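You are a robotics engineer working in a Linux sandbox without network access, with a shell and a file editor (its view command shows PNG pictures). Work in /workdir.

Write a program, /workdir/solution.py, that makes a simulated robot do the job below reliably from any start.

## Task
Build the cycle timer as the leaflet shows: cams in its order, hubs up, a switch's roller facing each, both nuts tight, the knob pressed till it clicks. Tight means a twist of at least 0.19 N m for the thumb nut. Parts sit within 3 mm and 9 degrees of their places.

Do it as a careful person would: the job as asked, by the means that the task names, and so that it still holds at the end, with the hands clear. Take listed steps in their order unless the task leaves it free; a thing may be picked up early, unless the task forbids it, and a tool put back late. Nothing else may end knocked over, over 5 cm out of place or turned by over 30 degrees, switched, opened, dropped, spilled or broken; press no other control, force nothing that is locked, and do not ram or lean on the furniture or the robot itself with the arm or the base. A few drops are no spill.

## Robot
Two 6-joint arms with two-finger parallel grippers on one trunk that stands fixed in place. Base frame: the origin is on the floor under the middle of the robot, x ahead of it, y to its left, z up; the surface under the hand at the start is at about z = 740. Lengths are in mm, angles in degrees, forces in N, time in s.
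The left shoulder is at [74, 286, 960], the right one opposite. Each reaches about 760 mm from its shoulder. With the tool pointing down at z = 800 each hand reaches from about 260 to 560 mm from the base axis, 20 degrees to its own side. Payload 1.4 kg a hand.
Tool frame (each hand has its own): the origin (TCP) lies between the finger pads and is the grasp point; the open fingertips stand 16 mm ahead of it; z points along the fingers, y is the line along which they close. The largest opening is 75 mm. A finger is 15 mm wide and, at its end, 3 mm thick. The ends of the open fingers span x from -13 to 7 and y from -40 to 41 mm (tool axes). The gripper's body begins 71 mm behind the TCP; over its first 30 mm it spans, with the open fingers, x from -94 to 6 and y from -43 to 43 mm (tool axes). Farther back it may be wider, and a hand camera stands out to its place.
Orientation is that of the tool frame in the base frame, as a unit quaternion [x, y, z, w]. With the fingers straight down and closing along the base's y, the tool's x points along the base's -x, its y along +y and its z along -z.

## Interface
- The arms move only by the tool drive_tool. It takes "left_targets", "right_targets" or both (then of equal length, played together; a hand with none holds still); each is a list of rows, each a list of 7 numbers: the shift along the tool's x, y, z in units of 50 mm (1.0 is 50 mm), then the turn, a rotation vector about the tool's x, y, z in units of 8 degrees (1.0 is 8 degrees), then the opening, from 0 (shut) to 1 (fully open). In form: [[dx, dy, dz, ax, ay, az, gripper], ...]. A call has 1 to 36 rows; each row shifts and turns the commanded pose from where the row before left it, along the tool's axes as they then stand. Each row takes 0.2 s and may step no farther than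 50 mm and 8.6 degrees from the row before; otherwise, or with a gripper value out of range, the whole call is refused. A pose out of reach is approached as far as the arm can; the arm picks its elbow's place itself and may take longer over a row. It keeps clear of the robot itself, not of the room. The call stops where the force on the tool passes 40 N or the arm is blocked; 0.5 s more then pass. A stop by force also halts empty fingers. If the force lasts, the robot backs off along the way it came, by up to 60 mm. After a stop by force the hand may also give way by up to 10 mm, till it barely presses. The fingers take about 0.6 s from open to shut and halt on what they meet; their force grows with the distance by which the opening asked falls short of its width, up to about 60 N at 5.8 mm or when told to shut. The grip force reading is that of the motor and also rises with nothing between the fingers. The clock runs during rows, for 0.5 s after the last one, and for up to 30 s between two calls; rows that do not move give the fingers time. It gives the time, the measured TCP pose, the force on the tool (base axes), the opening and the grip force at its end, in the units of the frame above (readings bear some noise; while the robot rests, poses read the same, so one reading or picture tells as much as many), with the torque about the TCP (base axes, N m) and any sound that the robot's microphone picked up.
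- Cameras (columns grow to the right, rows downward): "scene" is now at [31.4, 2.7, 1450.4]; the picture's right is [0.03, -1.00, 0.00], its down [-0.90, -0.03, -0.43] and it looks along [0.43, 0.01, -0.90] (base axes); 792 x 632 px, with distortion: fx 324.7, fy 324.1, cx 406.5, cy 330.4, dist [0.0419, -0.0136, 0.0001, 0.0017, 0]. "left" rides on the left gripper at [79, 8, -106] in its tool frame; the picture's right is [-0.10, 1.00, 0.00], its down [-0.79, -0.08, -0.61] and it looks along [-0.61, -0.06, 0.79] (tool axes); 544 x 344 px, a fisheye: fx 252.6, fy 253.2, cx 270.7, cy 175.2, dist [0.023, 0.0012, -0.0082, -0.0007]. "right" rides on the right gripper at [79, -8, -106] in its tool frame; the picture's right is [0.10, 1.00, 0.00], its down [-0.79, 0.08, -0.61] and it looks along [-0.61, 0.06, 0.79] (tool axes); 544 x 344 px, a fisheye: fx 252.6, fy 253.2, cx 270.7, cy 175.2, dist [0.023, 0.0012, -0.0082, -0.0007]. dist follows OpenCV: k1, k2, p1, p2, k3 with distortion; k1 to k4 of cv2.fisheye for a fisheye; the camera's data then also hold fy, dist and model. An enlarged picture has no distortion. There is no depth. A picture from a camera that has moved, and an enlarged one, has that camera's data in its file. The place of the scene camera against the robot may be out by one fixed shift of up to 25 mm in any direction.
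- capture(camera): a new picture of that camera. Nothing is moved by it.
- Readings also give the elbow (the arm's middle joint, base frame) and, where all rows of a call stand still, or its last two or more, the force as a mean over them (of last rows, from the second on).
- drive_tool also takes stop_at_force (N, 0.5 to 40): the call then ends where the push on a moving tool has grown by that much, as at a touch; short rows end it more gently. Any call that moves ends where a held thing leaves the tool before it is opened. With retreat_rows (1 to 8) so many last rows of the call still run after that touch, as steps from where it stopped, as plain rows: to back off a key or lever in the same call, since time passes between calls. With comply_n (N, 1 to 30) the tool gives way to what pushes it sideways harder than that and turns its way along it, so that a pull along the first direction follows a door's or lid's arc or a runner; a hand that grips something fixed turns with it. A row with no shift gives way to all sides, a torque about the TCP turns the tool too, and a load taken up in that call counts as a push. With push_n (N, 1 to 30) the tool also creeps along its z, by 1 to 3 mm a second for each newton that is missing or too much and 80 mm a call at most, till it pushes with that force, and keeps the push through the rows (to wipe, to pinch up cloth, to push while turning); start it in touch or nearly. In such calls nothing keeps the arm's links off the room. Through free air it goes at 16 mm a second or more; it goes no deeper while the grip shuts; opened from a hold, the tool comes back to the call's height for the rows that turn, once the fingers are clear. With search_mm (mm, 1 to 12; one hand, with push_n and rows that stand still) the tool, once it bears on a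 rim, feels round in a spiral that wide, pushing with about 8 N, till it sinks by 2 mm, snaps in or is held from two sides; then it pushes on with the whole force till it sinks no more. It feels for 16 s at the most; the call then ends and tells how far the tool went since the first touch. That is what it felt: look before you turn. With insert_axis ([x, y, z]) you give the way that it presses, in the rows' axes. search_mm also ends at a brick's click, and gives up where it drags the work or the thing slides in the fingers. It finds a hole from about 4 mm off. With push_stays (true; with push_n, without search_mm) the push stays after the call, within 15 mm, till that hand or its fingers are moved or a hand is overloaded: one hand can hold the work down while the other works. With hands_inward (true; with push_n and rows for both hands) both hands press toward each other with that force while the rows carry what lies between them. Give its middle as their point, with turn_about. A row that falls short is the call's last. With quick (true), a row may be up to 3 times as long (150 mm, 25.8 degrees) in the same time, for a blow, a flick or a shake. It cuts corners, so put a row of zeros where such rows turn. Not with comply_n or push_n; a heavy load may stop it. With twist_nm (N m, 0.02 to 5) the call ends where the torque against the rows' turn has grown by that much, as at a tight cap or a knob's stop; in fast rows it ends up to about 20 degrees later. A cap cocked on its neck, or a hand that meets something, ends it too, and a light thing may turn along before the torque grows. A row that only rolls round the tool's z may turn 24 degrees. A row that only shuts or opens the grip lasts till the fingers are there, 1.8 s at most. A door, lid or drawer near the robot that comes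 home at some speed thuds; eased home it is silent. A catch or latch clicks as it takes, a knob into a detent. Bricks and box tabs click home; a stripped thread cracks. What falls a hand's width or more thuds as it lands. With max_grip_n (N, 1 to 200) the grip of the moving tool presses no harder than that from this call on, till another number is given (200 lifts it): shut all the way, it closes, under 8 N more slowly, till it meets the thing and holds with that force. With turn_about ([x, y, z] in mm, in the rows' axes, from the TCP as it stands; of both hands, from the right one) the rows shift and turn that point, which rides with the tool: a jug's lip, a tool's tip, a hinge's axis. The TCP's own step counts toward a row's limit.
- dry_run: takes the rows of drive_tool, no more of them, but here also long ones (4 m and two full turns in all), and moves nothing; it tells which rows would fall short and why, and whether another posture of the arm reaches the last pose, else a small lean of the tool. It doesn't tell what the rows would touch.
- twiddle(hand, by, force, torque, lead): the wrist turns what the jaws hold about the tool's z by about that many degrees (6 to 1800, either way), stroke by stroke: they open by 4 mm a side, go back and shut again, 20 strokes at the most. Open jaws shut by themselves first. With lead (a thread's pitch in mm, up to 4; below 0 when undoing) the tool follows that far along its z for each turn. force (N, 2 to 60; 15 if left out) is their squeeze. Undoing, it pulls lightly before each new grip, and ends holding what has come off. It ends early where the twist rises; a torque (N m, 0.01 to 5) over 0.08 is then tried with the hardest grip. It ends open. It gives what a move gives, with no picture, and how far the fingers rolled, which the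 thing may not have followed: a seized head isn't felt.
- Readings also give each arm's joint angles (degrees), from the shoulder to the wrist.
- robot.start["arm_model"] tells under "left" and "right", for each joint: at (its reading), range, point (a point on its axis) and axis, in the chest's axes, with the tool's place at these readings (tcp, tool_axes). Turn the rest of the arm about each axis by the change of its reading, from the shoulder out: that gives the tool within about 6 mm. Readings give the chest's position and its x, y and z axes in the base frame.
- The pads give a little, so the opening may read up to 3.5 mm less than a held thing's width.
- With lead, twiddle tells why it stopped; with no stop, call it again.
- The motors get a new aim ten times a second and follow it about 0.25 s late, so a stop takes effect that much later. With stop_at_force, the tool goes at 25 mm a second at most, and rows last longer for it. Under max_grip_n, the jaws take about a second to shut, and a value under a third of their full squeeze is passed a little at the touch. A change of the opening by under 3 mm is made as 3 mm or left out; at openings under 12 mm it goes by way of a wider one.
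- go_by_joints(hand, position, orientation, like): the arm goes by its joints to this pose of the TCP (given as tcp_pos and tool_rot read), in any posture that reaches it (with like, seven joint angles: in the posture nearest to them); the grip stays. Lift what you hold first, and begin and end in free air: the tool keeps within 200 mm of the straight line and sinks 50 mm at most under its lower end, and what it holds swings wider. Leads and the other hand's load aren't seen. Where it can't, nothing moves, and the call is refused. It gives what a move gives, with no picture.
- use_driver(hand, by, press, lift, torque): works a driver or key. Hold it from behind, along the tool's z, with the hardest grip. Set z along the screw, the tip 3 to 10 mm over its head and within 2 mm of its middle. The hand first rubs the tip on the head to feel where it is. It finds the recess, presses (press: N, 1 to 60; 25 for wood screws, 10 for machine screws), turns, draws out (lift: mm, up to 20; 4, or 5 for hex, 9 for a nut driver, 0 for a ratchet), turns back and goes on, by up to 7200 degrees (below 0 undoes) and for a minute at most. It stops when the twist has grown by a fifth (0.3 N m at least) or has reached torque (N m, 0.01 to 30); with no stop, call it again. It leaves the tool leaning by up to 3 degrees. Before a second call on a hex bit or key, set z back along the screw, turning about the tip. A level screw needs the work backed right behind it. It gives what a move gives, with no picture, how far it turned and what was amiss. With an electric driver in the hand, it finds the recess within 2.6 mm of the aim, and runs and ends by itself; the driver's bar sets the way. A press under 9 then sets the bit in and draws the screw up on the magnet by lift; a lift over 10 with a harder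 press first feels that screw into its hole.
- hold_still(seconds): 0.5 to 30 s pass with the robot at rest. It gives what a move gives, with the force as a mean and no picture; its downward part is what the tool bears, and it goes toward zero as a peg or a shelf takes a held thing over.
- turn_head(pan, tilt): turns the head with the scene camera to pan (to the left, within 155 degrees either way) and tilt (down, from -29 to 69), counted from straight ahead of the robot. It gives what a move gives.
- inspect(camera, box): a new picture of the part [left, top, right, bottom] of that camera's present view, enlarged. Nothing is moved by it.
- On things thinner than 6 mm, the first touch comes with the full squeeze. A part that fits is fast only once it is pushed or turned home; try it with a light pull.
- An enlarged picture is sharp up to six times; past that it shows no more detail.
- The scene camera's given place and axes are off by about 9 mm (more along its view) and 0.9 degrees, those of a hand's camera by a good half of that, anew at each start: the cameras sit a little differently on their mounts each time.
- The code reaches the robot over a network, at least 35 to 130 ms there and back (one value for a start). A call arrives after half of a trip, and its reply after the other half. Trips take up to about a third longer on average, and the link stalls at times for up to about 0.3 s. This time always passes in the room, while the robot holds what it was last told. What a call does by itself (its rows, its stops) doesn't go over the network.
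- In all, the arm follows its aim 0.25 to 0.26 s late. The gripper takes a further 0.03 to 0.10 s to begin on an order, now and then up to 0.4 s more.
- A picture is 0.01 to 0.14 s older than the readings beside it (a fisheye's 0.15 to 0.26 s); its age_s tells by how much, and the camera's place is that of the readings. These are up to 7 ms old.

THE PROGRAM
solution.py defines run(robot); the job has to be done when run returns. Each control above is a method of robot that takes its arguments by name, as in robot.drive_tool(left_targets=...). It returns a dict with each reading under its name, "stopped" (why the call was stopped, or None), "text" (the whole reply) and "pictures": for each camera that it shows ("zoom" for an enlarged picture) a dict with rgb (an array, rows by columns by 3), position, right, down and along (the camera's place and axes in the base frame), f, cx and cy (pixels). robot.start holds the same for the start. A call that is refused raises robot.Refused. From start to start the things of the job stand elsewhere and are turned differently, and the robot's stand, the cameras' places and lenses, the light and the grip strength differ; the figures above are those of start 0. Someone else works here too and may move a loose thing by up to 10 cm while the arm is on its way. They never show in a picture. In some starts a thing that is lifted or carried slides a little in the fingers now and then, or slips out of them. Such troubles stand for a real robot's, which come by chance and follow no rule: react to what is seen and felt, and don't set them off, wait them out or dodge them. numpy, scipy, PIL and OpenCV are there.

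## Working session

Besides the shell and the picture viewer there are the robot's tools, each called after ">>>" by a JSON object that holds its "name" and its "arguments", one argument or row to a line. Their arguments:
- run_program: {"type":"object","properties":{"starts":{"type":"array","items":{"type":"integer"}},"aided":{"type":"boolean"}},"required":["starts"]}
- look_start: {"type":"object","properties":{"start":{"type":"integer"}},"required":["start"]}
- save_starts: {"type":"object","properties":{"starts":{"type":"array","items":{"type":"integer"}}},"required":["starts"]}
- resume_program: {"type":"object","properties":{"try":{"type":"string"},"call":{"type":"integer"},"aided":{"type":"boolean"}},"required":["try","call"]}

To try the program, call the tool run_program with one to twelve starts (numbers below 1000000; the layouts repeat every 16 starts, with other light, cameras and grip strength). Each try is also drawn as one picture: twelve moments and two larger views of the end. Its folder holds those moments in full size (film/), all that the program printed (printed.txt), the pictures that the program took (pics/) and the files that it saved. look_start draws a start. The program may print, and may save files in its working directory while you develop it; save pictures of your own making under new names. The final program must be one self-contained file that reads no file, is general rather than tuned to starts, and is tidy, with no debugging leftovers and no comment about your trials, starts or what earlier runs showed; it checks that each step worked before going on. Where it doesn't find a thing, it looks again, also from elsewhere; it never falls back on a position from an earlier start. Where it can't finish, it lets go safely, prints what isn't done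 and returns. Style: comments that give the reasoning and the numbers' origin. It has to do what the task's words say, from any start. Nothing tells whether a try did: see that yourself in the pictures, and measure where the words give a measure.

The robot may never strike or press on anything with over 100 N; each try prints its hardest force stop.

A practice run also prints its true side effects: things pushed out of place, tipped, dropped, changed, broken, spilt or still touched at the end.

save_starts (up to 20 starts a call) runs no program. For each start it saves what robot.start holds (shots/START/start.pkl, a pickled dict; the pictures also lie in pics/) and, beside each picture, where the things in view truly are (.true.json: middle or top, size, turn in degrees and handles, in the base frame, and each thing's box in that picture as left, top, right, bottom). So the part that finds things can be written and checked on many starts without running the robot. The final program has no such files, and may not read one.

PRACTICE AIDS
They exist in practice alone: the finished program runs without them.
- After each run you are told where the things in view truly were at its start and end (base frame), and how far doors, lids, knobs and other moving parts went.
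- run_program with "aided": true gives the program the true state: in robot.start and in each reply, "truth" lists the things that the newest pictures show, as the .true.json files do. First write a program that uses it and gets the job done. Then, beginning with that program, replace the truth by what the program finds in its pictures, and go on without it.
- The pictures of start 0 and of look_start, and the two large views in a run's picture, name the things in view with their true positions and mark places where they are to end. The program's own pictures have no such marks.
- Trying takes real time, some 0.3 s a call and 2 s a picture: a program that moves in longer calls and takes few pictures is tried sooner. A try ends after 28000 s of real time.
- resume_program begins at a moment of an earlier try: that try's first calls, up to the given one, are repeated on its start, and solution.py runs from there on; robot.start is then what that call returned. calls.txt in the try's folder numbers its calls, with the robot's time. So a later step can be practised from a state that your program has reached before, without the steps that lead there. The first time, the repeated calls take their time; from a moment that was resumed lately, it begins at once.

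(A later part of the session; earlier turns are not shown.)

```bash
cd /workdir; cat src/p8_job.py
```

```text
# ---------------------------------------------------------------------------- the job

# The twist at which a nut counts as tight, as it is read: the 0.19 N m asked for, up to
# 0.08 of the wrist's own friction, and a margin.
TIGHT = .34
FIRM = .4       # what is aimed at; much above it the hardest grip slips
SNUG = .13      # more than a free nut ever reads; the lighter grip slips at about 0.2


class Builder:
    def __init__(self, robot):
        self.link, self.world = Link(robot), World()
        self.arms = {side: Arm(self.link, self.world, side) for side in SIDE}
        self.eyes = Eyes(self.link, self.world, self.arms)
        self.steps = None       # those of the leaflet that are still to do

    def prepare(self):
        self.stand_back()
        self.eyes.sight_platform()
        cams = self.eyes.read_leaflet()
        self.eyes.survey()
        if not self.world.frame.mapped:
            raise Trouble('the frame was not found')
        self.eyes.search(lambda: not self.eyes.missing())
        self.steps = seats_in_order(cams)

    def build(self):
        if dbg_restore(self) is None:  # DEV
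            self.prepare()  # DEV
        # FINAL self.prepare()
        while self.steps:
            dbg_checkpoint(self)  # DEV
            self.do_step(*self.steps[0])
            self.steps.pop(0)

    def do_step(self, name, seat):
        self.link.sounds = ''
        for attempts_left in range(7, -1, -1):
            try:
                if attempts_left < 7:
                    self.recover(seat)
                if seat.thing is None:
                    self.fit(self.fetch(name, seat), seat)
                return self.finish(seat)
            except Trouble as trouble:
                dbg('TROUBLE', trouble)  # DEV
                if not attempts_left:
                    raise

    def recover(self, seat):
        """Gets the hands empty and clear, to go on with a step afresh."""
        for arm in self.arms.values():
            if not arm.parked:
                arm.confirm_aim()
                arm.set_opening(arm.opening)        # gives a slipping part time to fall
                if arm.has_lost_load() or not arm.load:
                    self.let_go(arm, seat)
                if not self.rise(arm):      # the fingers have hold of something that is fast
                    self.let_go(arm, seat)
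                    self.rise(arm)
                if arm.load:
                    self.put_down(arm, nearest_spot(self.world, arm))
        frame = self.world.frame
        if frame.last_seen is not None:
            self.stand_back()
            self.eyes.find_frame(frame.last_seen, 110.)
            frame.last_seen = None

    def stand_back(self):
        for arm in self.arms.values():
            arm.park()

    def leave_off(self):
        """Ends with the hands empty and clear, as far as that can be done."""
        for _ in range(3):
            try:
                if self.steps:
                    self.recover(self.steps[0][1])
                return self.stand_back()
            except Trouble as trouble:
                print('While clearing the hands:', trouble)

    def let_go(self, arm, seat):
        """Opens the fingers. A part that they had over its seat may well be on it now."""
        thing, arm.load = arm.load, None
        if thing:
            thing.last_seen = arm.tool[:2, 3]
            if thing.target is not None and norm((arm.tool - self.world.place(self.world.frame))[:2, 3]) < 110:
                seat.thing, thing.seat = thing, thing.target
            dbg_look(self, arm)  # DEV
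        if arm.opening < arm.read('width'):
            arm.set_opening(opening_for(arm.read('width'), PLAY_AT_SEAT))

    def rise(self, arm):
        """Straight up out of whatever the hand is in; tells whether it came free."""
        frame, tool = self.world.place(self.world.frame), arm.tool
        near_frame = norm((tool - frame)[:2, 3]) < 130
        height = frame[2, 3] + SHAFT_TOP + 40 if near_frame else self.world.table + HOVER + 12
        for z in np.arange(tool[2, 3], height - 3, 18.) + 18:
            arm.glide(shift(z=min(z, height) - tool[2, 3]) @ tool)
            if arm.tool[2, 3] < min(z, height) - 9:
                arm.glide(arm.tool)
                return False
        return True

    # Getting hold of a part.

    def fetch(self, name, seat):
        """Gets a part of that name into a hand that can fit it; gives the arm."""
        for _ in range(12):
            loose = [thing for thing in self.world.named(name) if thing.seat is None]
            for thing in loose:
                if not thing.mapped and (thing.last_seen is not None or not any(t.mapped for t in loose)):
                    self.eyes.find(thing)
            legs = [(plan(self.world, thing, seat), thing) for thing in loose if thing.mapped]
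            leg, thing = min(legs, key=lambda option: option[0][0] if option[0] else np.inf)
            if not leg:
                self.drag(thing)
                continue
            _, side, grasp, spot = leg
            dbg('plan', name, side, 'cost %.1f' % leg[0], grasp.yaw, grasp.tilt, self.world.place(thing)[:2, 3], None if spot is None else spot[:2, 3])  # DEV
            was_calibrated = self.arms[side].calibrated
            arm = self.eyes.ready(side)
            seen = self.hover(arm, thing, grasp) if was_calibrated else None
            if seen is not None and self.pick(arm, thing, grasp, seen):
                if spot is None:
                    return arm
                self.put_down(arm, spot)
        raise Trouble(f'the {name} could not be picked up')

    def hover(self, arm, thing, grasp):
        """Where the part is seen from over the grasp; None if the plan has to be made anew."""
        planned = self.world.place(thing)
        arm.opening = opening_for(grasp.width, PLAY_AT_PICK)
        arm.travel(arm.joints_for(shift(z=HOVER) @ planned @ grasp.T))
        seen = self.eyes.measure(arm, thing)
        if seen is None:
            thing.mapped, thing.last_seen = False, planned[:2, 3]
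            return None
        turn = wrap(yaw_of(seen) - yaw_of(planned)) if thing.kind.repeats else 0.
        if norm((seen - planned)[:2, 3]) > 10 or abs(turn) > 7:
            return None
        return pose(rz(yaw_of(planned) + turn), seen[:3, 3])

    def pick(self, arm, thing, grasp, seen):
        """Grips and lifts the part; tells whether it came along."""
        goal = seen @ grasp.T
        arm.glide(shift(z=10) @ goal)
        arm.poise(goal, 6.)
        arm.stroke(6.5, 1. if grasp.tips == 0 else 0.)      # a light touch finds the table's height
        held = inv(arm.tool) @ seen
        dbg('pick off', untwist(inv(goal) @ arm.tool))  # DEV
        arm.set_opening(0.)
        dbg('grip', arm.read('width'), grasp.width, arm.read('grasp_force'))  # DEV
        if not -5 < arm.read('width') - grasp.width < 3:
            arm.set_opening(opening_for(grasp.width, PLAY_AT_PICK))
            arm.glide(shift(z=HOVER) @ goal)
            return False
        held[1, 3] = inv(grasp.T)[1, 3]     # the fingers have centred it
        arm.load, arm.held, thing.mapped, thing.target = thing, held, False, None
        arm.glide(shift(z=HOVER) @ goal)
        self.eyes.measure_load(arm)
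        return True

    def drag(self, thing):
        """Slides a part to a better place under the shut fingertips."""
        side, touch, way = plan_dragging(self.world, thing)
        planned = self.world.place(thing)
        dbg('drag', thing.name, side, planned[:2, 3], way, 'tilt %.0f' % (180 - tilt_of(touch)))  # DEV
        arm = self.eyes.ready(side)
        arm.opening = AJAR
        arm.travel(arm.joints_for(shift(z=HOVER) @ planned @ touch))
        seen = self.eyes.measure(arm, thing)
        if seen is None:
            thing.mapped, thing.last_seen = False, planned[:2, 3]
        elif norm((seen - planned)[:2, 3]) < 10:
            arm.set_opening(0.)
            goal = pose(planned[:3, :3], seen[:3, 3]) @ touch
            arm.glide(shift(z=10) @ goal)
            arm.poise(goal, 6.)
            arm.stroke(9., .7)
            arm.drag(way, 5.)
            dbg('dragged', arm.tool[:3, 3], arm.read('force'))  # DEV
            dbg_look(self, arm)  # DEV
            thing.mapped, thing.last_seen = False, planned[:2, 3] + .7 * way
            arm.glide(shift(z=25) @ arm.tool)

    def put_down(self, arm, spot):
        thing, width = arm.load, arm.read('width')
        goal = spot @ inv(arm.held)
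        goal = shift(z=max(0, self.world.table - tips_of(goal, width))) @ goal
        arm.travel(arm.joints_for(shift(z=HOVER) @ goal))
        arm.glide(shift(z=-2.5) @ goal, step=8.)
        self.world.put(thing, arm.tool @ arm.held, (3, 3, 3))
        arm.load, thing.rest = None, 0.
        arm.set_opening(opening_for(width, PLAY_AT_PICK))
        arm.glide(shift(z=HOVER) @ goal)

    # Fitting it.

    def choose_turn(self, arm, seat):
        """The best of the part's right poses for the way it is held, and the height over
        that at which to let go."""
        world, options = self.world, []
        obstacles = world.obstacles()
        for turn in seat_turns(arm.load.kind):
            target = seat.pose @ pose(rz(turn))
            tool = world.place(world.frame) @ target @ inv(arm.held)
            cost, short = seat_cost(obstacles, tool, arm.read('width'), seat.slides, SLACK)
            options.append((cost + reach_cost(world, arm.side, tool, seat.rise, SLACK), turn, short, target))
        cost, _, short, target = min(options)
        dbg('turn cost', cost, 'short', short)  # DEV
        if not np.isfinite(cost):
            raise Trouble(f'the {arm.load.name} is held so that it cannot be fitted')
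        return target, short

    def sight(self, arm):
        """Looks at the held part and the frame from one pose, so that the readings' errors
        cancel; gives the frame's pose."""
        self.eyes.measure_load(arm)
        seen = self.eyes.measure(arm, self.world.frame)
        if seen is None:
            self.world.frame.last_seen = self.world.place(self.world.frame)
            raise Trouble('the frame is not where it was')
        return seen

    def fit(self, arm, seat):
        """Puts the held part over its shaft, pins or stud and lets it go there."""
        thing = arm.load
        target, short = self.choose_turn(arm, seat)
        frame, thing.target = self.world.place(self.world.frame), target

        def at(height, aside=(0., 0.)):
            """The tool's pose with the part that far over its seat."""
            return frame @ shift(*aside, height) @ target @ inv(arm.held)

        def part(q):
            """The part's pose in the frame's axes."""
            return inv(frame) @ self.world.tool(arm.side, q) @ arm.held

        def depth():
            return seat.entry - part(arm.q)[2, 3]
        entry = seat.entry - seat.pose[2, 3]
        arm.travel(arm.joints_for(at(entry + 22)))
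        frame = self.sight(arm)
        # What error a sighting has lies mostly along the line of sight, so that is tried first.
        for offset in ((0, 0), (0, 0), (-1.6, 0), (1.6, 0), (0, 1.4), (0, -1.4)):
            aside = (rz(yaw_of(inv(frame) @ arm.tool)) @ (*offset, 0))[:2]
            arm.glide(at(entry + 9, aside))
            for look in range(6):
                arm.poise(at(entry - 1.5, aside), 8.)
                frame = self.sight(arm)
                ahead = part(arm.q + arm.shoulder_turn(arm.q, 1.5 - depth()))
                miss = norm((apply(ahead, seat.holes) - apply(target, seat.holes))[:, :2] - aside, axis=1).max()
                dbg('miss %.2f' % miss, untwist(inv(target) @ ahead), 'height %.1f' % -depth())  # DEV
                if miss < .8 + .15 * look:
                    break
            arm.stroke(8 - depth(), .4)
            frame = self.sight(arm)
            dbg('CONTACT', thing.name, untwist(inv(target) @ part(arm.q)), 'depth %.1f' % depth(), 'cam', (inv(frame @ target) @ arm.tool @ self.world.mounts[arm.side])[:2, 3], offset)  # DEV
            if depth() < 3.5:
                arm.wiggle(at(entry - 6, aside), 4.)
                frame = self.sight(arm)
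                dbg('WIGGLED', thing.name, untwist(inv(target) @ part(arm.q)), 'depth %.1f' % depth())  # DEV
            if depth() > 3.5:
                break
        else:
            raise Trouble(f'the {thing.name} did not go on')
        if seat.slides:
            arm.glide(at(short - 2), step=8., may_stop=True, stop_at_force=20)
            dbg('slid', untwist(inv(target) @ part(arm.q)), 'short', short, arm.read('force'))  # DEV
            if entry - depth() > short + 8:
                raise Trouble(f'the {thing.name} stuck on its way down')
        arm.load, seat.thing, thing.seat = None, thing, target
        arm.set_opening(opening_for(arm.read('width'), PLAY_AT_SEAT))
        arm.glide(at(entry + 22))

    def finish(self, seat):
        """Makes sure of a part that was let go on its seat, and fastens it if it is to be."""
        thing = seat.thing
        arm = next((arm for arm in self.arms.values() if not arm.parked), None)
        height = self.height_of(arm, seat)[0] if arm else None
        for roll in (0, 80, -80):       # it may be hidden from where the hand is
            if height is None:
                height = self.height_of(self.eyes.overlook(thing, roll), seat)[0]
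        if height is None:
            seat.thing, thing.seat, thing.last_seen = None, None, self.world.place(thing)[:2, 3]
            raise Trouble(f'the {thing.name} is not on its seat')
        if thing.name == 'thumb nut':
            self.screw_down(seat)
        elif thing.name == 'knob':
            self.press_home(seat)
        elif height > 3:
            raise Trouble(f'the {thing.name} stands {height:.0f} mm over its seat')
        elif thing.name == 'top plate':
            self.world.frame.kind = CLOSED_FRAME

    def height_of(self, arm, seat):
        """How far over its seat a part is seen (None if it is not), and the frame as seen."""
        world, thing = self.world, seat.thing
        view = arm.look(apply(world.place(world.frame), corners_of(world.frame, 5)))
        frame = self.eyes.measure(arm, world.frame, view)
        if frame is None:
            return None, None
        home = inv(world.camera(view)) @ frame @ thing.target
        screens = self.eyes.screens(view, thing)
        fits = [fit_shape(thing.kind.shape, home @ shift(z=z), view, screens, (.5, .5, 3, 1.5, 1.5, 4), 2.)
                for z in np.arange(0, min(seat.entry - seat.pose[2, 3], 15), 1.5)]
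        fit = max(fits, key=lambda fit: fit.score)
        height = (inv(home) @ fit.T)[2, 3]
        dbg_fit('seat ' + thing.name, view, thing.kind.shape, fit, screens, untwist(inv(home) @ fit.T), np.array([f.score for f in fits]))  # DEV
        if fit.score < thing.kind.least_score or height < -3:
            return None, frame
        # Under 2 mm it is the fit's own error, except for the parts that are yet to go down.
        thing.seat = thing.target @ shift(z=height if height > 2 or not seat.slides else 0.)
        return height, frame

    def watch(self, arm, seat):
        """The height of a part that is being fastened, and its pose as this arm sees it."""
        height, frame = self.height_of(arm, seat)
        if height is None:
            raise Trouble(f'the {seat.thing.name} was lost from sight')
        return height, frame @ seat.thing.seat

    # The nuts.

    def screw_down(self, seat):
        """Runs a nut down its stud, stroke by stroke, and tightens it."""
        nut = seat.thing
        side, grip, first, last = plan_turning(self.world, nut)
        dbg('turning', side, first, last, rotvec(grip))  # DEV
        arm, wide = self.eyes.ready(side), opening_for(2 * nut.kind.radius, PLAY_AT_NUT)
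        arm.opening = wide
        arm.travel(arm.joints_for(shift(z=15) @ self.world.place(nut) @ pose(rz(first)) @ grip))
        height, axis = self.watch(arm, seat)
        arm.glide(axis @ pose(rz(first)) @ grip, step=8.)
        # The thread's pitch is 1 mm; three turns more are allowed for it to catch.
        for _ in range(int(360 * (height + 3) / (first - last)) + 2):
            self.grip_nut(arm, nut, arm.GRIP)
            # On a nut that has come home the fingers slip and walk off it, so near its seat
            # (the height is seen to half a millimetre) the stroke is made in short pieces.
            piece = first - last if height > .6 + (first - last) / 360 else 22.
            yaw, home = first, False
            while yaw > last and not home:
                arm.orbit(axis @ shift(z=-1), grip, yaw, max(last, yaw - piece))
                yaw, home = max(last, yaw - piece), arm.read('ft_torque')[2] > SNUG
                dbg('turned', first - yaw, untwist(inv(axis @ pose(rz(yaw)) @ grip) @ arm.tool), arm.read('ft_torque'))  # DEV
            arm.set_opening(wide)
            arm.confirm_aim()
            arm.orbit(axis, grip, yaw, first)
            height, axis = self.watch(arm, seat)
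            if height < 1. and (home or height < -.5) and self.wring(arm, nut, axis, grip, first):
                self.rise(arm)
                return
        raise Trouble('a thumb nut did not come tight')

    def grip_nut(self, arm, nut, force):
        arm.set_opening(0., force)
        if not -5 < arm.read('width') - 2 * nut.kind.radius < 3:
            raise Trouble('the fingers missed a thumb nut')

    def wring(self, arm, nut, axis, grip, first):
        """Turns on in small steps with the hardest grip; tells whether the nut came tight."""
        arm.settle(arm.joints_for(axis @ pose(rz(first)) @ grip))
        self.grip_nut(arm, nut, 200.)
        yaw, torques, most = first, [0.], 0.
        while most < FIRM and first - yaw < 32:
            step = 2. if most < .7 * FIRM else 1.3
            arm.orbit(axis, grip, yaw, yaw - step)
            yaw -= step
            torques.append(arm.read('ft_torque')[2])
            most = max(most, np.mean(torques[-2:]))     # one reading is off by some 0.03
            dbg('wring', first - yaw, arm.read('ft_torque'), arm.read('force'), arm.read('grasp_force'), 'J6', arm.q[5], arm.aim[5] - arm.q[5], untwist(inv(axis @ pose(rz(yaw)) @ grip) @ arm.tool)[:3])  # DEV
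        arm.set_opening(opening_for(2 * nut.kind.radius, PLAY_AT_NUT))
        return most >= TIGHT

    # The knob.

    def press_home(self, seat):
        """Presses the knob with the shut fingertips, harder and harder, till it clicks."""
        knob = seat.thing
        side, goal = plan_pressing(self.world, knob)
        arm, grip = self.eyes.ready(side), inv(self.world.place(knob)) @ goal
        arm.opening = AJAR
        arm.travel(arm.joints_for(shift(z=16) @ goal))
        _, at = self.watch(arm, seat)
        arm.set_opening(0.)
        arm.poise(at @ grip, 6.)
        arm.stroke(6.5, .7)
        touch = arm.q
        for force in range(6, 35, 4):       # push fits take up to 25 N; the robot stops at 40
            last = self.has_clicked()       # one step more makes sure that it is right down
            going = arm.bear_down(touch, force)
            dbg('press', force, arm.read('force'), untwist(inv(at) @ arm.tool @ inv(grip)))  # DEV
            if last or not going or arm.read('force')[2] > 31:
                break
        arm.bear_down(touch, 0.)
        arm.glide(shift(z=16) @ at @ grip)
        arm.set_opening(AJAR)
        self.watch(arm, seat)
        if not self.has_clicked():
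            raise Trouble('the knob did not click')

    def has_clicked(self):
        return 'snap' in self.link.sounds or 'click' in self.link.sounds


def run(robot):
    builder = Builder(robot)
    try:
        builder.build()
        print('The cycle timer is built.')
    except Trouble as trouble:
        left = ', '.join(name for name, _ in builder.steps) if builder.steps else 'all of it'
        print(f'Stopped, because {trouble}. Not done: {left}.')
    finally:
        dbg('LEAVING', traceback.format_exc()[-1500:])  # DEV
        builder.leave_off()
        dbg_end(builder)  # DEV
```

```bash
cd /workdir; cat src/p6_arm.py
```

```text
# ---------------------------------------------------------------------------- the arms

class Link:
    """The robot, with its newest readings."""

    def __init__(self, robot):
        self.robot, self.readings = robot, robot.start
        self.sounds = ''
        self.readings = dbg_start(robot)  # DEV

    def call(self, control, **arguments):
        reply = getattr(self.robot, control)(**arguments)
        dbg_call(control, arguments, reply)  # DEV
        if 'left_tcp_pos' in reply:
            self.readings = reply
        self.sounds += str(reply.get('heard') or '')
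        return reply


def route(world, side, start, goal, points):
    """Waypoints for the joints. The way keeps a wide berth, which narrows only toward ends
    that are themselves near something."""
    obstacles = world.obstacles()

    def room(T):
        """To what is mapped, and to whatever may stand on the rest of the table."""
        return np.array([min(obstacles.clearance(T, points), apply(T, points)[:, 2].min() - world.table),
                         max(T[2, 3] - world.table - 140, 75 - world.beyond(T[:2, 3]))])

    def rows(a, b):
        return max(norm(forward(side, a)[:3, 3] - forward(side, b)[:3, 3]) / 45, abs(a - b).max() / 8)

    def ways_out(q):
        T = world.tool(side, q)
        inward = (arm_base(side) - T[:3, 3])[:2]
        steps = ((40, 0), (90, 0), (140, 0), (200, 0), (50, 50), (120, 70), (190, 140), (40, -50), (150, -70))
        raised = world.joints(side, np.array([shift(*back * inward / norm(inward), up) @ T
                                              for up, back in steps]))
        return [q, *raised[joint_margin(raised) > 1]]

    @lru_cache(maxsize=None)
    def shortfall(a, b):
        worst = 0.
        for q in np.linspace(stops[a], stops[b], 2 + int(3 * rows(stops[a], stops[b]))):
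            T = world.tool(side, q)
            berth = np.minimum(*(had - 2 + .25 * norm(T[:3, 3] - at) for had, at in ends))
            worst = max(worst, *(np.minimum(berth, 25) - room(T)))
        return worst
    ends = [(room(T), T[:3, 3]) for T in (world.tool(side, q) for q in (start, goal))]
    outs, ins = ways_out(start), ways_out(goal)
    stops = outs + ins
    ways = [(0, i, len(outs) + j, len(outs)) for i in range(len(outs)) for j in range(len(ins))]
    ways.sort(key=lambda way: sum(rows(stops[a], stops[b]) for a, b in zip(way, way[1:])))
    for allowed in (0., 6., 14.):
        for way in ways:
            if all(shortfall(way[k], way[k + 1]) <= allowed for k in (0, 2, 1)):
                dbg('route', way, allowed)  # DEV
                return [stops[k] for k in dict.fromkeys(way)]
    raise Trouble(f'the {side} arm has no free way')


class Arm:
    """Moves one arm by its joints, whose friction decides where it ends up."""
    # How far each joint trails its aim, in degrees.
    LAG = np.array([.35, .9, .5, .45, .45, .4])
    # A dying shake leaves each joint near the middle of its friction band, and the tool
    # within a millimetre. Shoulder and elbow swing against each other to keep the height.
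    SHAKE = np.outer([1.5, -1.2, 1, -.8, .65, -.5, .35, -.2, 0, 0], [.8, 1.2, -1, 1, -.9, .9])
    STIFFNESS = rad([80, 80, 80, 10, 10, 10])       # N m to the degree
    GRIP = 30.

    def __init__(self, link, world, side):
        self.link, self.world, self.side = link, world, side
        self.lens = link.readings['pictures'][side]
        self.given_mount = inv(self.reading) @ View(self.lens, side).given_pose
        world.mounts[side] = self.given_mount
        self.aim = self.q
        self.droop = np.array([0, 0, .2, 0, 0, 0])      # where the joints settle, less their aims
        self.opening = 75.
        self.load, self.held = None, None       # the thing in the fingers, and its pose there
        self.parked = self.calibrated = False
        self.looks = 0

    def read(self, name):
        return self.link.readings[f'{self.side}_{name}']

    @property
    def reading(self):
        return pose(Rotation.from_quat(self.read('tool_rot')).as_matrix(), self.read('tcp_pos'))

    def joints_at(self, reading):
        """The pose is read more finely than the joints, but fails at a stretched elbow."""
        q = inverse(self.side, reading)
        return q if np.isfinite(q).all() else np.array(self.read('joint angles')[:6], float)

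    @property
    def q(self):
        return self.joints_at(self.reading)

    @property
    def tool(self):
        return self.world.tool(self.side, self.q)

    def joints_for(self, T):
        q = self.world.joints(self.side, T)
        if np.min(joint_margin(q)) < -1.5:
            raise Trouble(f'a pose is out of the {self.side} arm\'s reach')
        return q

    def points(self):
        """The hand and its load."""
        hand = hand_points(int(self.read('width') if self.load else self.opening))
        return np.vstack([hand, apply(self.held, part_points(self.load.kind))]) if self.load else hand

    def rows_to(self, q):
        """Rows that take the aim straight to q in joint space, each within the row's limits."""
        for count in range(1, 200):
            path = [forward(self.side, at) for at in np.linspace(self.aim, q, count + 1)]
            steps = np.array([untwist(inv(a) @ b) for a, b in zip(path, path[1:])])
            if norm(steps[:, :3], axis=1).max() < 48 and norm(steps[:, 3:], axis=1).max() < 8.3:
                break
        self.aim = np.array(q, float)
        return [[*step, self.opening / 75] for step in (steps / (50, 50, 50, 8, 8, 8)).tolist()]

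    def drive(self, aims, may_stop=False, **options):
        """Plays the joints' aims; tells whether all of them were played."""
        rows = [row for q in aims for row in self.rows_to(q)]
        for first in range(0, len(rows), 36):
            reply = self.link.call('drive_tool', **{f'{self.side}_targets': rows[first:first + 36]}, **options)
            if reply['stopped']:
                self.aim = self.q
                if may_stop and not self.has_lost_load():
                    return False
                raise Trouble(f'the {self.side} arm was stopped: {reply["stopped"]}')
        dbg_joints(self)  # DEV
        return True

    def has_lost_load(self):
        return self.load is not None and self.read('width') < 10       # the thinnest part is 18

    def confirm_aim(self):
        """Rows only add to the robot's aim, which is not told, and which shifts at a stop or
        under a grip on something fast. A move by joints sets it outright."""
        q = self.q
        T = forward(self.side, q)
        try:
            self.link.call('go_by_joints', hand=self.side, position=T[:3, 3].tolist(),
                           orientation=Rotation.from_matrix(T[:3, :3]).as_quat().tolist())
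            self.aim = q
        except self.link.robot.Refused:
            dbg('REFUSED go_by_joints', q)  # DEV
            pass        # the aim as reckoned is off by a few millimetres at most

    def lead(self, q, motion):
        """The aim that brings the joints to q when they move that way."""
        return q - self.droop + self.LAG * np.tanh(motion / .25)

    def travel(self, q):
        self.confirm_aim()
        stops = route(self.world, self.side, self.q, q, self.points())
        self.parked = False
        self.drive(stops[1:-1] + [self.lead(q, q - stops[-2])] * 2)

    def glide(self, goal, step=15., **options):
        """Straight to the true pose goal. The first row is short, for the joints to break away."""
        start = self.tool
        move = untwist(inv(start) @ goal)
        count = int(max(norm(move[:3]) / step, norm(move[3:]) / 5)) + 1
        shares = np.r_[0, .25, 1:count + 1] / count
        path = self.joints_for(np.array([start @ twist(share * move) for share in shares]))
        aims = self.lead(path[1:], np.diff(path, axis=0) / np.diff(shares)[:, None])
        return self.drive([*aims, aims[-1]], **options)

    def settle(self, q):
        self.drive(q - self.droop + self.SHAKE)
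        dbg('settle', self.q - q, 'droop', self.droop, 'at', q.round())  # DEV
        self.droop += .35 * np.clip(self.q - q, -.5, .5)

    def shoulder_turn(self, q, drop):
        """The turn of the shoulder alone that lowers the tool by so much."""
        reach = norm((forward(self.side, q)[:3, 3] - arm_base(self.side))[:2]) - 20
        return np.array([0, deg(drop / reach), 0, 0, 0, 0])

    def poise(self, goal, above):
        """Settles where a stroke of the shoulder leads to the goal."""
        q = self.joints_for(goal)
        self.settle(q - self.shoulder_turn(q, above))

    def stroke(self, drop, lean=0.):
        """Goes down from a settled pose. Friction holds the other joints exactly where they
        are, which no move of them all could match. The shoulder goes on by lean degrees."""
        turn = self.shoulder_turn(self.q, drop) + (0, lean, 0, 0, 0, 0)
        aims = np.tile(self.aim, (5, 1))
        aims[:, 1] = self.lead(self.q + np.outer([.25, .5, .75, 1, 1], turn), 10 * turn)[:, 1]
        before = self.q  # DEV
        self.drive(aims, may_stop=True)
        dbg('stroke', turn[1], self.q - before, 'aim', self.aim[1] - self.q[1], self.read('force'))  # DEV

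    def orbit(self, axis, grip, start, end, **options):
        """Turns the hand about the z of axis; grip is its pose in those axes at yaw 0."""
        yaws = np.linspace(start, end, int(abs(end - start) / 7.5) + 2)
        path = self.joints_for(np.array([axis @ pose(rz(yaw)) @ grip for yaw in yaws]))
        aims = self.lead(path, np.gradient(path, axis=0))
        return self.drive([*aims, aims[-1]], **options)

    def loaded(self, q, force):
        """The aim past q at which fingertips that are held up there press straight down: each
        joint takes its share. Merely aiming lower would also push them sideways."""
        heights = [apply(forward(self.side, q + d), PAD[1])[2] for d in np.vstack([np.zeros(6), .01 * np.eye(6)])]
        torques = force * deg(heights[0] - np.array(heights[1:])) / .01 / 1000
        return self.lead(q, torques) + torques / self.STIFFNESS

    def bear_down(self, q, force):
        aim = self.loaded(q, force)
        return self.drive([(self.aim + aim) / 2, aim, aim], may_stop=True)

    def drag(self, way, force):
        """Moves the fingertips level by way while they press down."""
        shares = np.linspace(0, 1, int(norm(way) / 6) + 2)
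        path = self.joints_for(np.array([shift(*share * way) @ self.tool for share in shares]))
        aims = np.array([self.loaded(q, force) for q in path]) + self.LAG * np.tanh(np.gradient(path, axis=0) / .25)
        return self.drive([aims[0], *aims, aims[-1]], may_stop=True)

    def wiggle(self, goal, radius, turn=0.):
        """Circles about a goal that is blocked, in a widening spiral, to let a hole find its
        pin. The shoulder keeps leaning on it."""
        phases = np.arange(0, 1081, 45)
        sizes = np.linspace(.3, 1, len(phases))
        path = self.joints_for(np.array([goal] + [
            shift(*goal[:3, 3] + size * radius * rz(phase)[0]) @ pose(rz(size * turn * np.sin(rad(.7 * phase)))
                                                                      @ goal[:3, :3])
            for phase, size in zip(phases, sizes)] + [goal]))
        motion = 8 * np.diff(path, axis=0)
        motion[:, 1] = 1
        return self.drive(self.lead(path[1:], motion), may_stop=True)

    def set_opening(self, opening, force=GRIP):
        self.opening = opening
        self.drive([self.aim] * 2, max_grip_n=force)

    def look(self, points):
        """An enlarged picture of the points. Boxes under 90 pixels would show no more."""
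        uv = to_pixels(self.lens, apply(inv(self.tool @ self.world.mounts[self.side]), points))
        size = np.array(self.lens['rgb'].shape[1::-1])
        low, high = np.clip(uv.min(0) - 6, 0, size), np.clip(uv.max(0) + 6, 0, size)
        half = np.minimum(max(45, (high - low).max() / 2), size / 2)
        centre = np.clip((low + high) / 2, half, size - half)
        reply = self.link.call('inspect', camera=self.side,
                               box=np.r_[centre - half, centre + half].astype(int).tolist())
        view = View(reply['pictures']['zoom'], self.side, width=self.read('width'))
        view.q = self.joints_at(view.given_pose @ inv(self.given_mount))
        return view

    def park(self):
        """Folded away to its own side, out of the other arm's way and the head camera's."""
        if not self.parked:
            q = np.array([95. * SIDE[self.side], -10, 100, 80, 0, 0])
            if self.world.frame.mapped:
                self.travel(q)
            else:       # at the start the hands are above everything
                self.drive([q, q])
            self.parked = True

    def find_mount(self):
        """The camera sits some millimetres off its given place; the fingers show where."""
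        shape = fingers_shape(round(self.read('width'), 1))
        view = self.look(apply(self.tool, shape.points[shape.points[:, 2] > -25]))
        fits = [fit_shape(shape, inv(self.given_mount) @ shift(*offset), view, (), (8, 8, 8, .3, .3, .3), 5.)
                for offset in product((0, -8, 8), repeat=3)]
        fit = max(fits, key=lambda fit: fit.score)
        dbg_fit('fingers', view, shape, fit, (), untwist(inv(self.given_mount) @ inv(fit.T)))  # DEV
        if fit.score > .5:
            self.world.mounts[self.side] = inv(fit.T)
        return fit.score > .5
```

```bash
cd /workdir; cat src/p5_plan.py
```

```text
# ---------------------------------------------------------------------------- planning

PAD = np.array([[-5.7, 0, 16], [7, 0, 16]])     # the ends of a fingertip, in tool axes
EYE = (79, 0, -106)                             # the camera, likewise
PLAY_AT_PICK, PLAY_AT_SEAT, PLAY_AT_NUT = 9., 4.5, 7.   # how far each finger stands off the part
HOVER = 30.
AJAR = 45       # the opening that lets the camera see what the shut fingertips are to touch
SLACK = 2.5     # in mm or degrees: what a plan keeps in hand for the errors of its doing


def pad_middle(height):
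    """The middle of the pads, that far behind the fingertips; their back edge slants."""
    return np.array([.6 - .4 * (height - 3), 0, 16 - height])


def pad_contacts(outline, yaw, aside=0.):
    """Where two pads that close across the direction yaw meet the outline."""
    dense = Shape(0., .5)
    dense.edge(level(outline, 0), True)
    points = dense.points @ rz(yaw)
    points = points[abs(points[:, 0] - aside) < 6.3]
    return [points[sign * points[:, 1] > (sign * points[:, 1]).max() - .05].mean(0)[:2] for sign in (1, -1)]


@lru_cache(maxsize=None)
def grasps_of(kind):
    """The ways to hold a kind: the tool's pose in its axes, the width held and a cost.

    Pitch (about the line along which the fingers close) leaves the pads flat on the part
    and lets the arm reach farther. Roll does that too, but lifts one pad off a thin part.
    """
    plate = kind.name == 'top plate'
    yaws = {'switch': (0, 180), 'top plate': (0, 180), 'spacer': (0, 90, 180, 270)}
    # (roll, height of the fingertips over the part's underside); on its sticks the plate
    # lets the fingers go on past it.
    stances = [(roll, 0.) for roll in (0, 5, -5, 9, -9)]
    if plate:
        stances = [(0, 0.)] + [(roll, -3.5) for roll in (0, 5, -5, 9, -9, 14, -14)]
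    grasps = []
    for yaw in yaws.get(kind.name, range(0, 360, 15)):
        one, other = pad_contacts(kind.outline, yaw)
        width, middle = one[1] - other[1], (one[1] + other[1]) / 2
        # A pad that lands on the flank of a lobe would turn the cam as the fingers shut.
        skew = max(abs(a[0] - b[0]) + 4 * abs(a[1] - b[1] - width)
                   for a, b in (pad_contacts(kind.outline, yaw, aside) for aside in (-1.5, 0, 1.5)))
        for pitch, (roll, tips), along in product((0, 10, -10, 20, -20, 30, -28, 38), stances,
                                                  (0, 55, -55) if plate else (0,)):
            R = pointing_down(yaw, pitch, roll)
            ends = np.vstack([PAD + (0, sign * width / 2, 0) for sign in (1, -1)]) @ R.T
            lowest = ends[:, 2].reshape(2, 2).min(1)
            z = tips - (lowest.max() if tips < 0 else lowest.min())
            T = pose(R, (*(rz(yaw) @ (along, middle, 0) - R @ pad_middle(kind.waist))[:2], z))
            cost = (min(skew, 10) * .4 + .12 * abs(pitch) + .004 * pitch ** 2 + .6 * abs(roll)
                    + .08 * abs(along))
            grasps.append(SimpleNamespace(T=T, width=width, cost=cost, yaw=yaw, tilt=(pitch, roll),
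                                          tips=tips, along=along))
    return grasps


def tips_of(T, width):
    """The height of the lowest corner of the fingertips."""
    return min(apply(T, PAD + (0, sign * width / 2, 0))[:, 2].min() for sign in (1, -1))


def opening_for(width, play):
    return int(min(75, round(width + 2 * play)))


def gripping_points(width, play):
    """The hand both shut on the part and opened from it."""
    return hand_points(opening_for(width, 0), opening_for(width, play))


def reach_cost(world, side, T, rise, slack=0.):
    """For tool poses that are to be reached from rise above; infinite if out of reach."""
    margin = np.minimum(joint_margin(world.joints(side, T)),
                        joint_margin(world.joints(side, shift(z=rise) @ T)) + 1)
    return np.where(margin < 3 - slack, np.inf, .08 * np.maximum(13 - margin, 0) ** 2)


def tight_cost(clearance, least, slack=0.):
    return np.inf if clearance < least - slack else .15 * max(least + 7 - clearance, 0) ** 2


def table_cost(obstacles, T, width):
    """For a tool pose that takes a part off the table or sets it down."""
    points = gripping_points(width, PLAY_AT_PICK)
    T = shift(z=max(0, obstacles.table - tips_of(T, width))) @ T
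    if apply(T, points[points[:, 2] < -20])[:, 2].min() < obstacles.table + 8:
        return np.inf
    return tight_cost(min(obstacles.clearance(T, points),
                          obstacles.clearance(shift(z=HOVER) @ T, points) - 1), 2.)


def seat_cost(obstacles, T, width, may_stop_short, slack=0.):
    """For a tool pose that fits a part, and how far above its seat the part is let go.
    The shaft or a post can be in the hand's way; the part then slides the last bit."""
    points = gripping_points(width, PLAY_AT_SEAT)
    pads = points[:, 2] > 10        # these end beside the part, just above the one below
    options = []
    for short in (1., 4., 7., 10., 13.) if may_stop_short else (1.,):
        at = shift(z=short) @ T
        clearance = min(obstacles.clearance(at, points[~pads]), obstacles.clearance(at, points[pads]) + 4)
        options.append((tight_cost(clearance, 2.5, slack) + .4 * short, short))
        if clearance > 9:
            break
    return min(options)


def seat_turns(kind):
    """The turns of a part that all leave it as the leaflet shows."""
    return np.arange(0, 360, kind.repeats or 15)


def fitting_costs(world, side, thing, seat, obstacles):
    """For each grasp, the cost of fitting the part from it with this arm."""
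    grasps = grasps_of(thing.kind)
    tools = world.place(world.frame) @ seat.pose @ np.array([g.T for g in grasps])
    costs = reach_cost(world, side, tools, seat.rise)
    for i in np.flatnonzero(np.isfinite(costs)):
        if abs(grasps[i].tilt[1]) > (9 if thing.name == 'top plate' else 5) or grasps[i].along:
            costs[i] = np.inf
        else:
            costs[i] += seat_cost(obstacles, tools[i], grasps[i].width, seat.slides)[0]
    # Grasps that differ by a turn that the part does not show are as good as their best.
    keys, best = [(g.yaw % (thing.kind.repeats or 15), g.tilt, g.tips, g.along) for g in grasps], {}
    for key, cost in zip(keys, costs):
        best[key] = min(cost, best.get(key, np.inf))
    # A tilted grasp costs again here, as the fit is harder to see and to feel.
    return np.array([best[key] + grasp.cost for key, grasp in zip(keys, grasps)])


def blind_cost(obstacles, T, target):
    """For a tool pose from which the robot's platform or the leaflet may hide the target."""
    sight = np.linspace(apply(T, EYE), target, 12)
    return tight_cost(obstacles.distances(sight, slice(2)).min(), 4.)


def taking_costs(world, side, thing, obstacles):
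    grasps = grasps_of(thing.kind)
    tools = world.place(thing) @ np.array([g.T for g in grasps])
    costs = reach_cost(world, side, tools, HOVER)
    costs += [g.cost if (g.tips < 0) == (thing.rest > 0) else np.inf for g in grasps]
    for i in np.flatnonzero(np.isfinite(costs)):
        costs[i] += table_cost(obstacles, tools[i], grasps[i].width)
        costs[i] += blind_cost(obstacles, shift(z=HOVER) @ tools[i], tools[i][:3, 3])
    return costs


def free_spots(world, kind, obstacles):
    """Places to set a part down, with their cost. The table's rim is not known, but it
    lies outside the hull of the places where things were found."""
    spots = level(np.mgrid[190:700:15, -450:600:15].reshape(2, -1).T, world.table + 4)
    spots = spots[world.beyond(spots[:, :2]) < 10]
    room = obstacles.distances(spots).min(0) - min(kind.radius, 30)
    return spots[room > 14, :2], .006 * np.maximum(55 - room[room > 14], 0) ** 2


def nearest_spot(world, arm):
    """A pose on the table at which the arm can be rid of its load as it holds it."""
    kind, obstacles = arm.load.kind, world.obstacles()
    xy, crowding = free_spots(world, kind, obstacles)
    places = np.array([pose(rz(yaw), (*p, world.table)) for p in xy for yaw in range(0, 360, 20)])
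    tools = places @ inv(arm.held)
    costs = np.repeat(crowding, 18) + reach_cost(world, arm.side, tools, HOVER)
    costs += .02 * norm(places[:, :2, 3] - arm.tool[:2, 3], axis=1)
    for k in np.argsort(costs)[:np.isfinite(costs).sum()]:
        if (table_cost(obstacles, tools[k], arm.read('width')) < 3
                and obstacles.clearance(places[k], part_points(kind)) > 10):
            return places[k]
    raise Trouble(f'there is no room to set the {kind.name} down')


def plan_relay(world, thing, takes, fits, obstacles):
    """The cheapest way by a spot on the table: (cost, arm, grasp, the part's pose there)."""
    kind, grasps = thing.kind, grasps_of(thing.kind)
    tools = np.array([g.T for g in grasps])
    xy, crowding = free_spots(world, kind, obstacles)
    if not len(xy):
        return None
    places = np.array([pose(rz(yaw), (*p, world.table)) for p in xy for yaw in range(0, 360, 20)])
    legs = []
    for costs in (takes, fits):
        ranked = sorted((cost, side, i) for side in costs for i, cost in enumerate(costs[side])
                        if np.isfinite(cost) and (costs is takes or grasps[i].tips >= 0))
        # The best of each tilt come first, so that a far spot is not ruled out for want of pitch.
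        firsts = list({(side, grasps[i].tilt): (cost, side, i) for cost, side, i in ranked[::-1]}.values())
        chosen = list(dict.fromkeys(ranked[:6] + sorted(firsts)[:10]))
        if not chosen:
            return None
        table = np.array([cost + reach_cost(world, side, places @ tools[i], HOVER) for cost, side, i in chosen])
        legs.append((chosen, table))
    totals = legs[0][1].min(0) + legs[1][1].min(0) + np.repeat(crowding, 18)
    totals += .004 * norm(places[:, :2, 3] - world.place(world.frame)[:2, 3], axis=1)
    points, best = part_points(kind), None
    for tried, k in enumerate(np.argsort(totals)):
        if not np.isfinite(totals[k]) or (best and (totals[k] > best[0] or tried > 150)):
            break
        total = totals[k] + tight_cost(obstacles.clearance(places[k], points), 8.)
        picks = []
        for chosen, table in legs:
            extra = [(table[j, k] - table[:, k].min()
                      + table_cost(obstacles, places[k] @ tools[chosen[j][2]], grasps[chosen[j][2]].width), j)
                     for j in np.argsort(table[:, k])[:3] if np.isfinite(total + table[j, k])]
            cost, j = min(extra, default=(np.inf, 0))
            total += cost
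            picks.append(chosen[j])
        if np.isfinite(total) and (not best or total < best[0]):
            best = total, picks[0][1], grasps[picks[0][2]], places[k]
    return best


def plan(world, thing, seat, sides=tuple(SIDE)):
    """The next leg of a part's way to its seat: (cost, arm, grasp, spot). The spot is None
    where the part goes straight to its seat. Gives None if no arm can take it."""
    obstacles, grasps = world.obstacles(without=thing), grasps_of(thing.kind)
    fits = {side: fitting_costs(world, side, thing, seat, obstacles) for side in SIDE}
    takes = {side: taking_costs(world, side, thing, obstacles) for side in sides}
    options = []
    for side in sides:
        costs = takes[side] + fits[side]
        options.append((costs.min(), side, grasps[np.argmin(costs)], None))
    relay_cost = 9.         # what a second grasp is worth against a cramped or tilted one
    floor = min(c.min() for c in takes.values()) + min(c.min() for c in fits.values())
    if min(option[0] for option in options) > floor + relay_cost:
        relay = plan_relay(world, thing, takes, fits, obstacles)
        if relay:
            options.append((relay[0] + relay_cost, *relay[1:]))
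    best = min(options, key=lambda option: option[0])
    return best if np.isfinite(best[0]) else None


def plan_dragging(world, thing):
    """For a part that no hand can take where it lies. A hand that only has to touch it can
    lean much farther. Gives (arm, the tool's pose in the part's axes with the lowest corner
    of the shut fingertips on its middle, the way to a better place)."""
    kind, obstacles, here = thing.kind, world.obstacles(without=thing), world.place(thing)
    corners = np.vstack([PAD + (0, y, 0) for y in (-2, 2)])
    leans = list(product((10, -10, 20, -20, 30, -28, 36, 41), (0, 15, -15, 30, -30, 42, -42, 50, -50)))
    touches, leaning = [], []
    for yaw, lean in product(range(0, 360, 15), leans):
        R = pointing_down(yaw, *lean)
        tips = corners @ R.T
        touches.append(pose(R, (0, 0, kind.height) - tips[tips[:, 2] < tips[:, 2].min() + .1].mean(0)))
        leaning.append(.002 * (lean[0] ** 2 + 2 * lean[1] ** 2))
    tools = here @ np.array(touches)
    xy, crowding = free_spots(world, kind, obstacles)
    lengths = norm(xy - here[:2, 3], axis=1)
    stretch = np.min([norm(xy - arm_base(side)[:2], axis=1) for side in SIDE], axis=0)
    costs = crowding + .03 * lengths + .1 * (np.maximum(stretch - 470, 0) + np.maximum(280 - xy[:, 0], 0))
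    room = min(6., obstacles.clearance(here, part_points(kind)) - 1)
    for k in (k for k in np.argsort(costs) if 25 < lengths[k] < 220):
        way = xy[k] - here[:2, 3]
        steps = [shift(*share * way) for share in np.linspace(0, 1, int(lengths[k] / 12) + 2)]
        if any(obstacles.clearance(step @ here, part_points(kind)) < room for step in steps):
            continue
        options = []
        for side in SIDE:
            reaches = np.max([reach_cost(world, side, step @ tools, HOVER, 1.) for step in steps], axis=0)
            options += [(cost, side, i) for i, cost in enumerate(reaches + leaning) if np.isfinite(cost)]
        for _, side, i in sorted(options):
            above, shut = shift(z=HOVER) @ tools[i], hand_points(0)
            if (apply(tools[i], shut[shut[:, 2] < -20])[:, 2].min() > world.table + 12
                    and np.isfinite(blind_cost(obstacles, above, tools[i][:3, 3]))
                    and obstacles.clearance(above, hand_points(0, AJAR)) > 3
                    and all(obstacles.clearance(step @ tools[i], shut) > 3 for step in steps)):
                return side, touches[i], way
    raise Trouble(f'the {kind.name} is out of reach')


def plan_turning(world, nut):
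    """How to turn a nut that sits on its stud: (arm, the tool's pose in the nut's axes at
    yaw 0, the yaws at which a stroke begins and ends). Clockwise from above tightens.

    Pitched by some 12 degrees, the wrist stands right over the nut, so that a stroke is the
    wrist's work alone; more pitch reaches farther.
    """
    obstacles, axis, options = world.obstacles(without=nut), world.place(nut), []
    points, yaws = gripping_points(2 * nut.kind.radius, PLAY_AT_NUT), np.arange(0, 720, 5.)
    for side, pitch in product(SIDE, (12, 20, 28, 4)):
        R = pointing_down(0, pitch)
        grip = pose(R, (0, 0, nut.kind.waist) - R @ pad_middle(8.))
        tools = np.array([axis @ pose(rz(yaw)) @ grip for yaw in yaws[:72]])
        free = np.isfinite(reach_cost(world, side, tools, 15.))
        for i in np.flatnonzero(free):
            free[i] = obstacles.clearance(tools[i], points[points[:, 2] < 5]) > 4
        ends = np.flatnonzero(~np.tile(free, 2))        # twice round, for runs that pass yaw 0
        k = np.argmax(np.diff(ends))
        first, last = yaws[ends[k + 1] - 1], yaws[ends[k] + 1]
        options.append((first - last - 2 * abs(pitch - 12), side, grip, first, last))
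    _, side, grip, first, last = max(options, key=lambda option: option[0])
    if first - last < 30:
        raise Trouble('a thumb nut is out of reach for turning')
    return side, grip, first, last


def plan_pressing(world, knob):
    """The arm and the tool's pose for pressing the knob with the shut fingertips. Pitched
    by 10 degrees, the wrist stands over the fingertips and has nothing to bear."""
    obstacles, options = world.obstacles(without=knob), []
    top = world.place(knob) @ shift(z=knob.kind.height)
    for side, pitch in product(SIDE, (10, 18, 26, 2)):
        turns = [pointing_down(yaw, pitch) for yaw in range(0, 360, 10)]
        tools = np.array([top @ pose(R, -R @ PAD[1]) for R in turns])     # the tips' lower edge
        costs = reach_cost(world, side, tools, 20.) + .4 * abs(pitch - 10)
        costs += .05 * np.nan_to_num(abs(world.joints(side, tools)[:, 5]))
        options += [(cost, side, T) for cost, T in zip(costs, tools) if np.isfinite(cost)]
    for _, side, T in sorted(options, key=lambda option: option[0]):
        if obstacles.clearance(T, hand_points(0)) > 5:
            return side, T
    raise Trouble('the knob is out of reach for pressing')


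def seats_in_order(cams):
    """The leaflet's steps as (kind's name, seat). A seat has the part's pose in the frame's
    axes, the height at which it meets the tips that it goes over, and where those are."""
    def seat(x, z, entry, holes, slides=True):
        return SimpleNamespace(pose=shift(x, 0, z), entry=entry, rise=entry - z + 18,
                               holes=np.array(holes, float), slides=slides, thing=None)

    def on_shaft(z, slides=True):
        return seat(SHAFT_X, z, SHAFT_TOP, [[0, 0, 0]], slides)

    def on_pins(z):
        return seat(PINS_X, z, PINS_TOP, [[0, -PINS_Y, 0], [0, PINS_Y, 0]])
    steps = [('spacer', on_pins(0)), ('ratchet wheel', on_shaft(0))]
    for layer, cam in enumerate(cams):
        steps += [('switch', on_pins(8 + layer * LAYER)), (cam, on_shaft(8 + layer * LAYER))]
    steps.append(('top plate', seat(0, POSTS_TOP, SHAFT_TOP, [[x, 0, 0] for x in (-POSTS_X, SHAFT_X, POSTS_X)])))
    steps += [('thumb nut', seat(x, POSTS_TOP + 3, STUDS_TOP, [[0, 0, 0]], False)) for x in (POSTS_X, -POSTS_X)]
    return steps + [('dial', on_shaft(POSTS_TOP + 3)), ('knob', on_shaft(POSTS_TOP + 11, False))]
```

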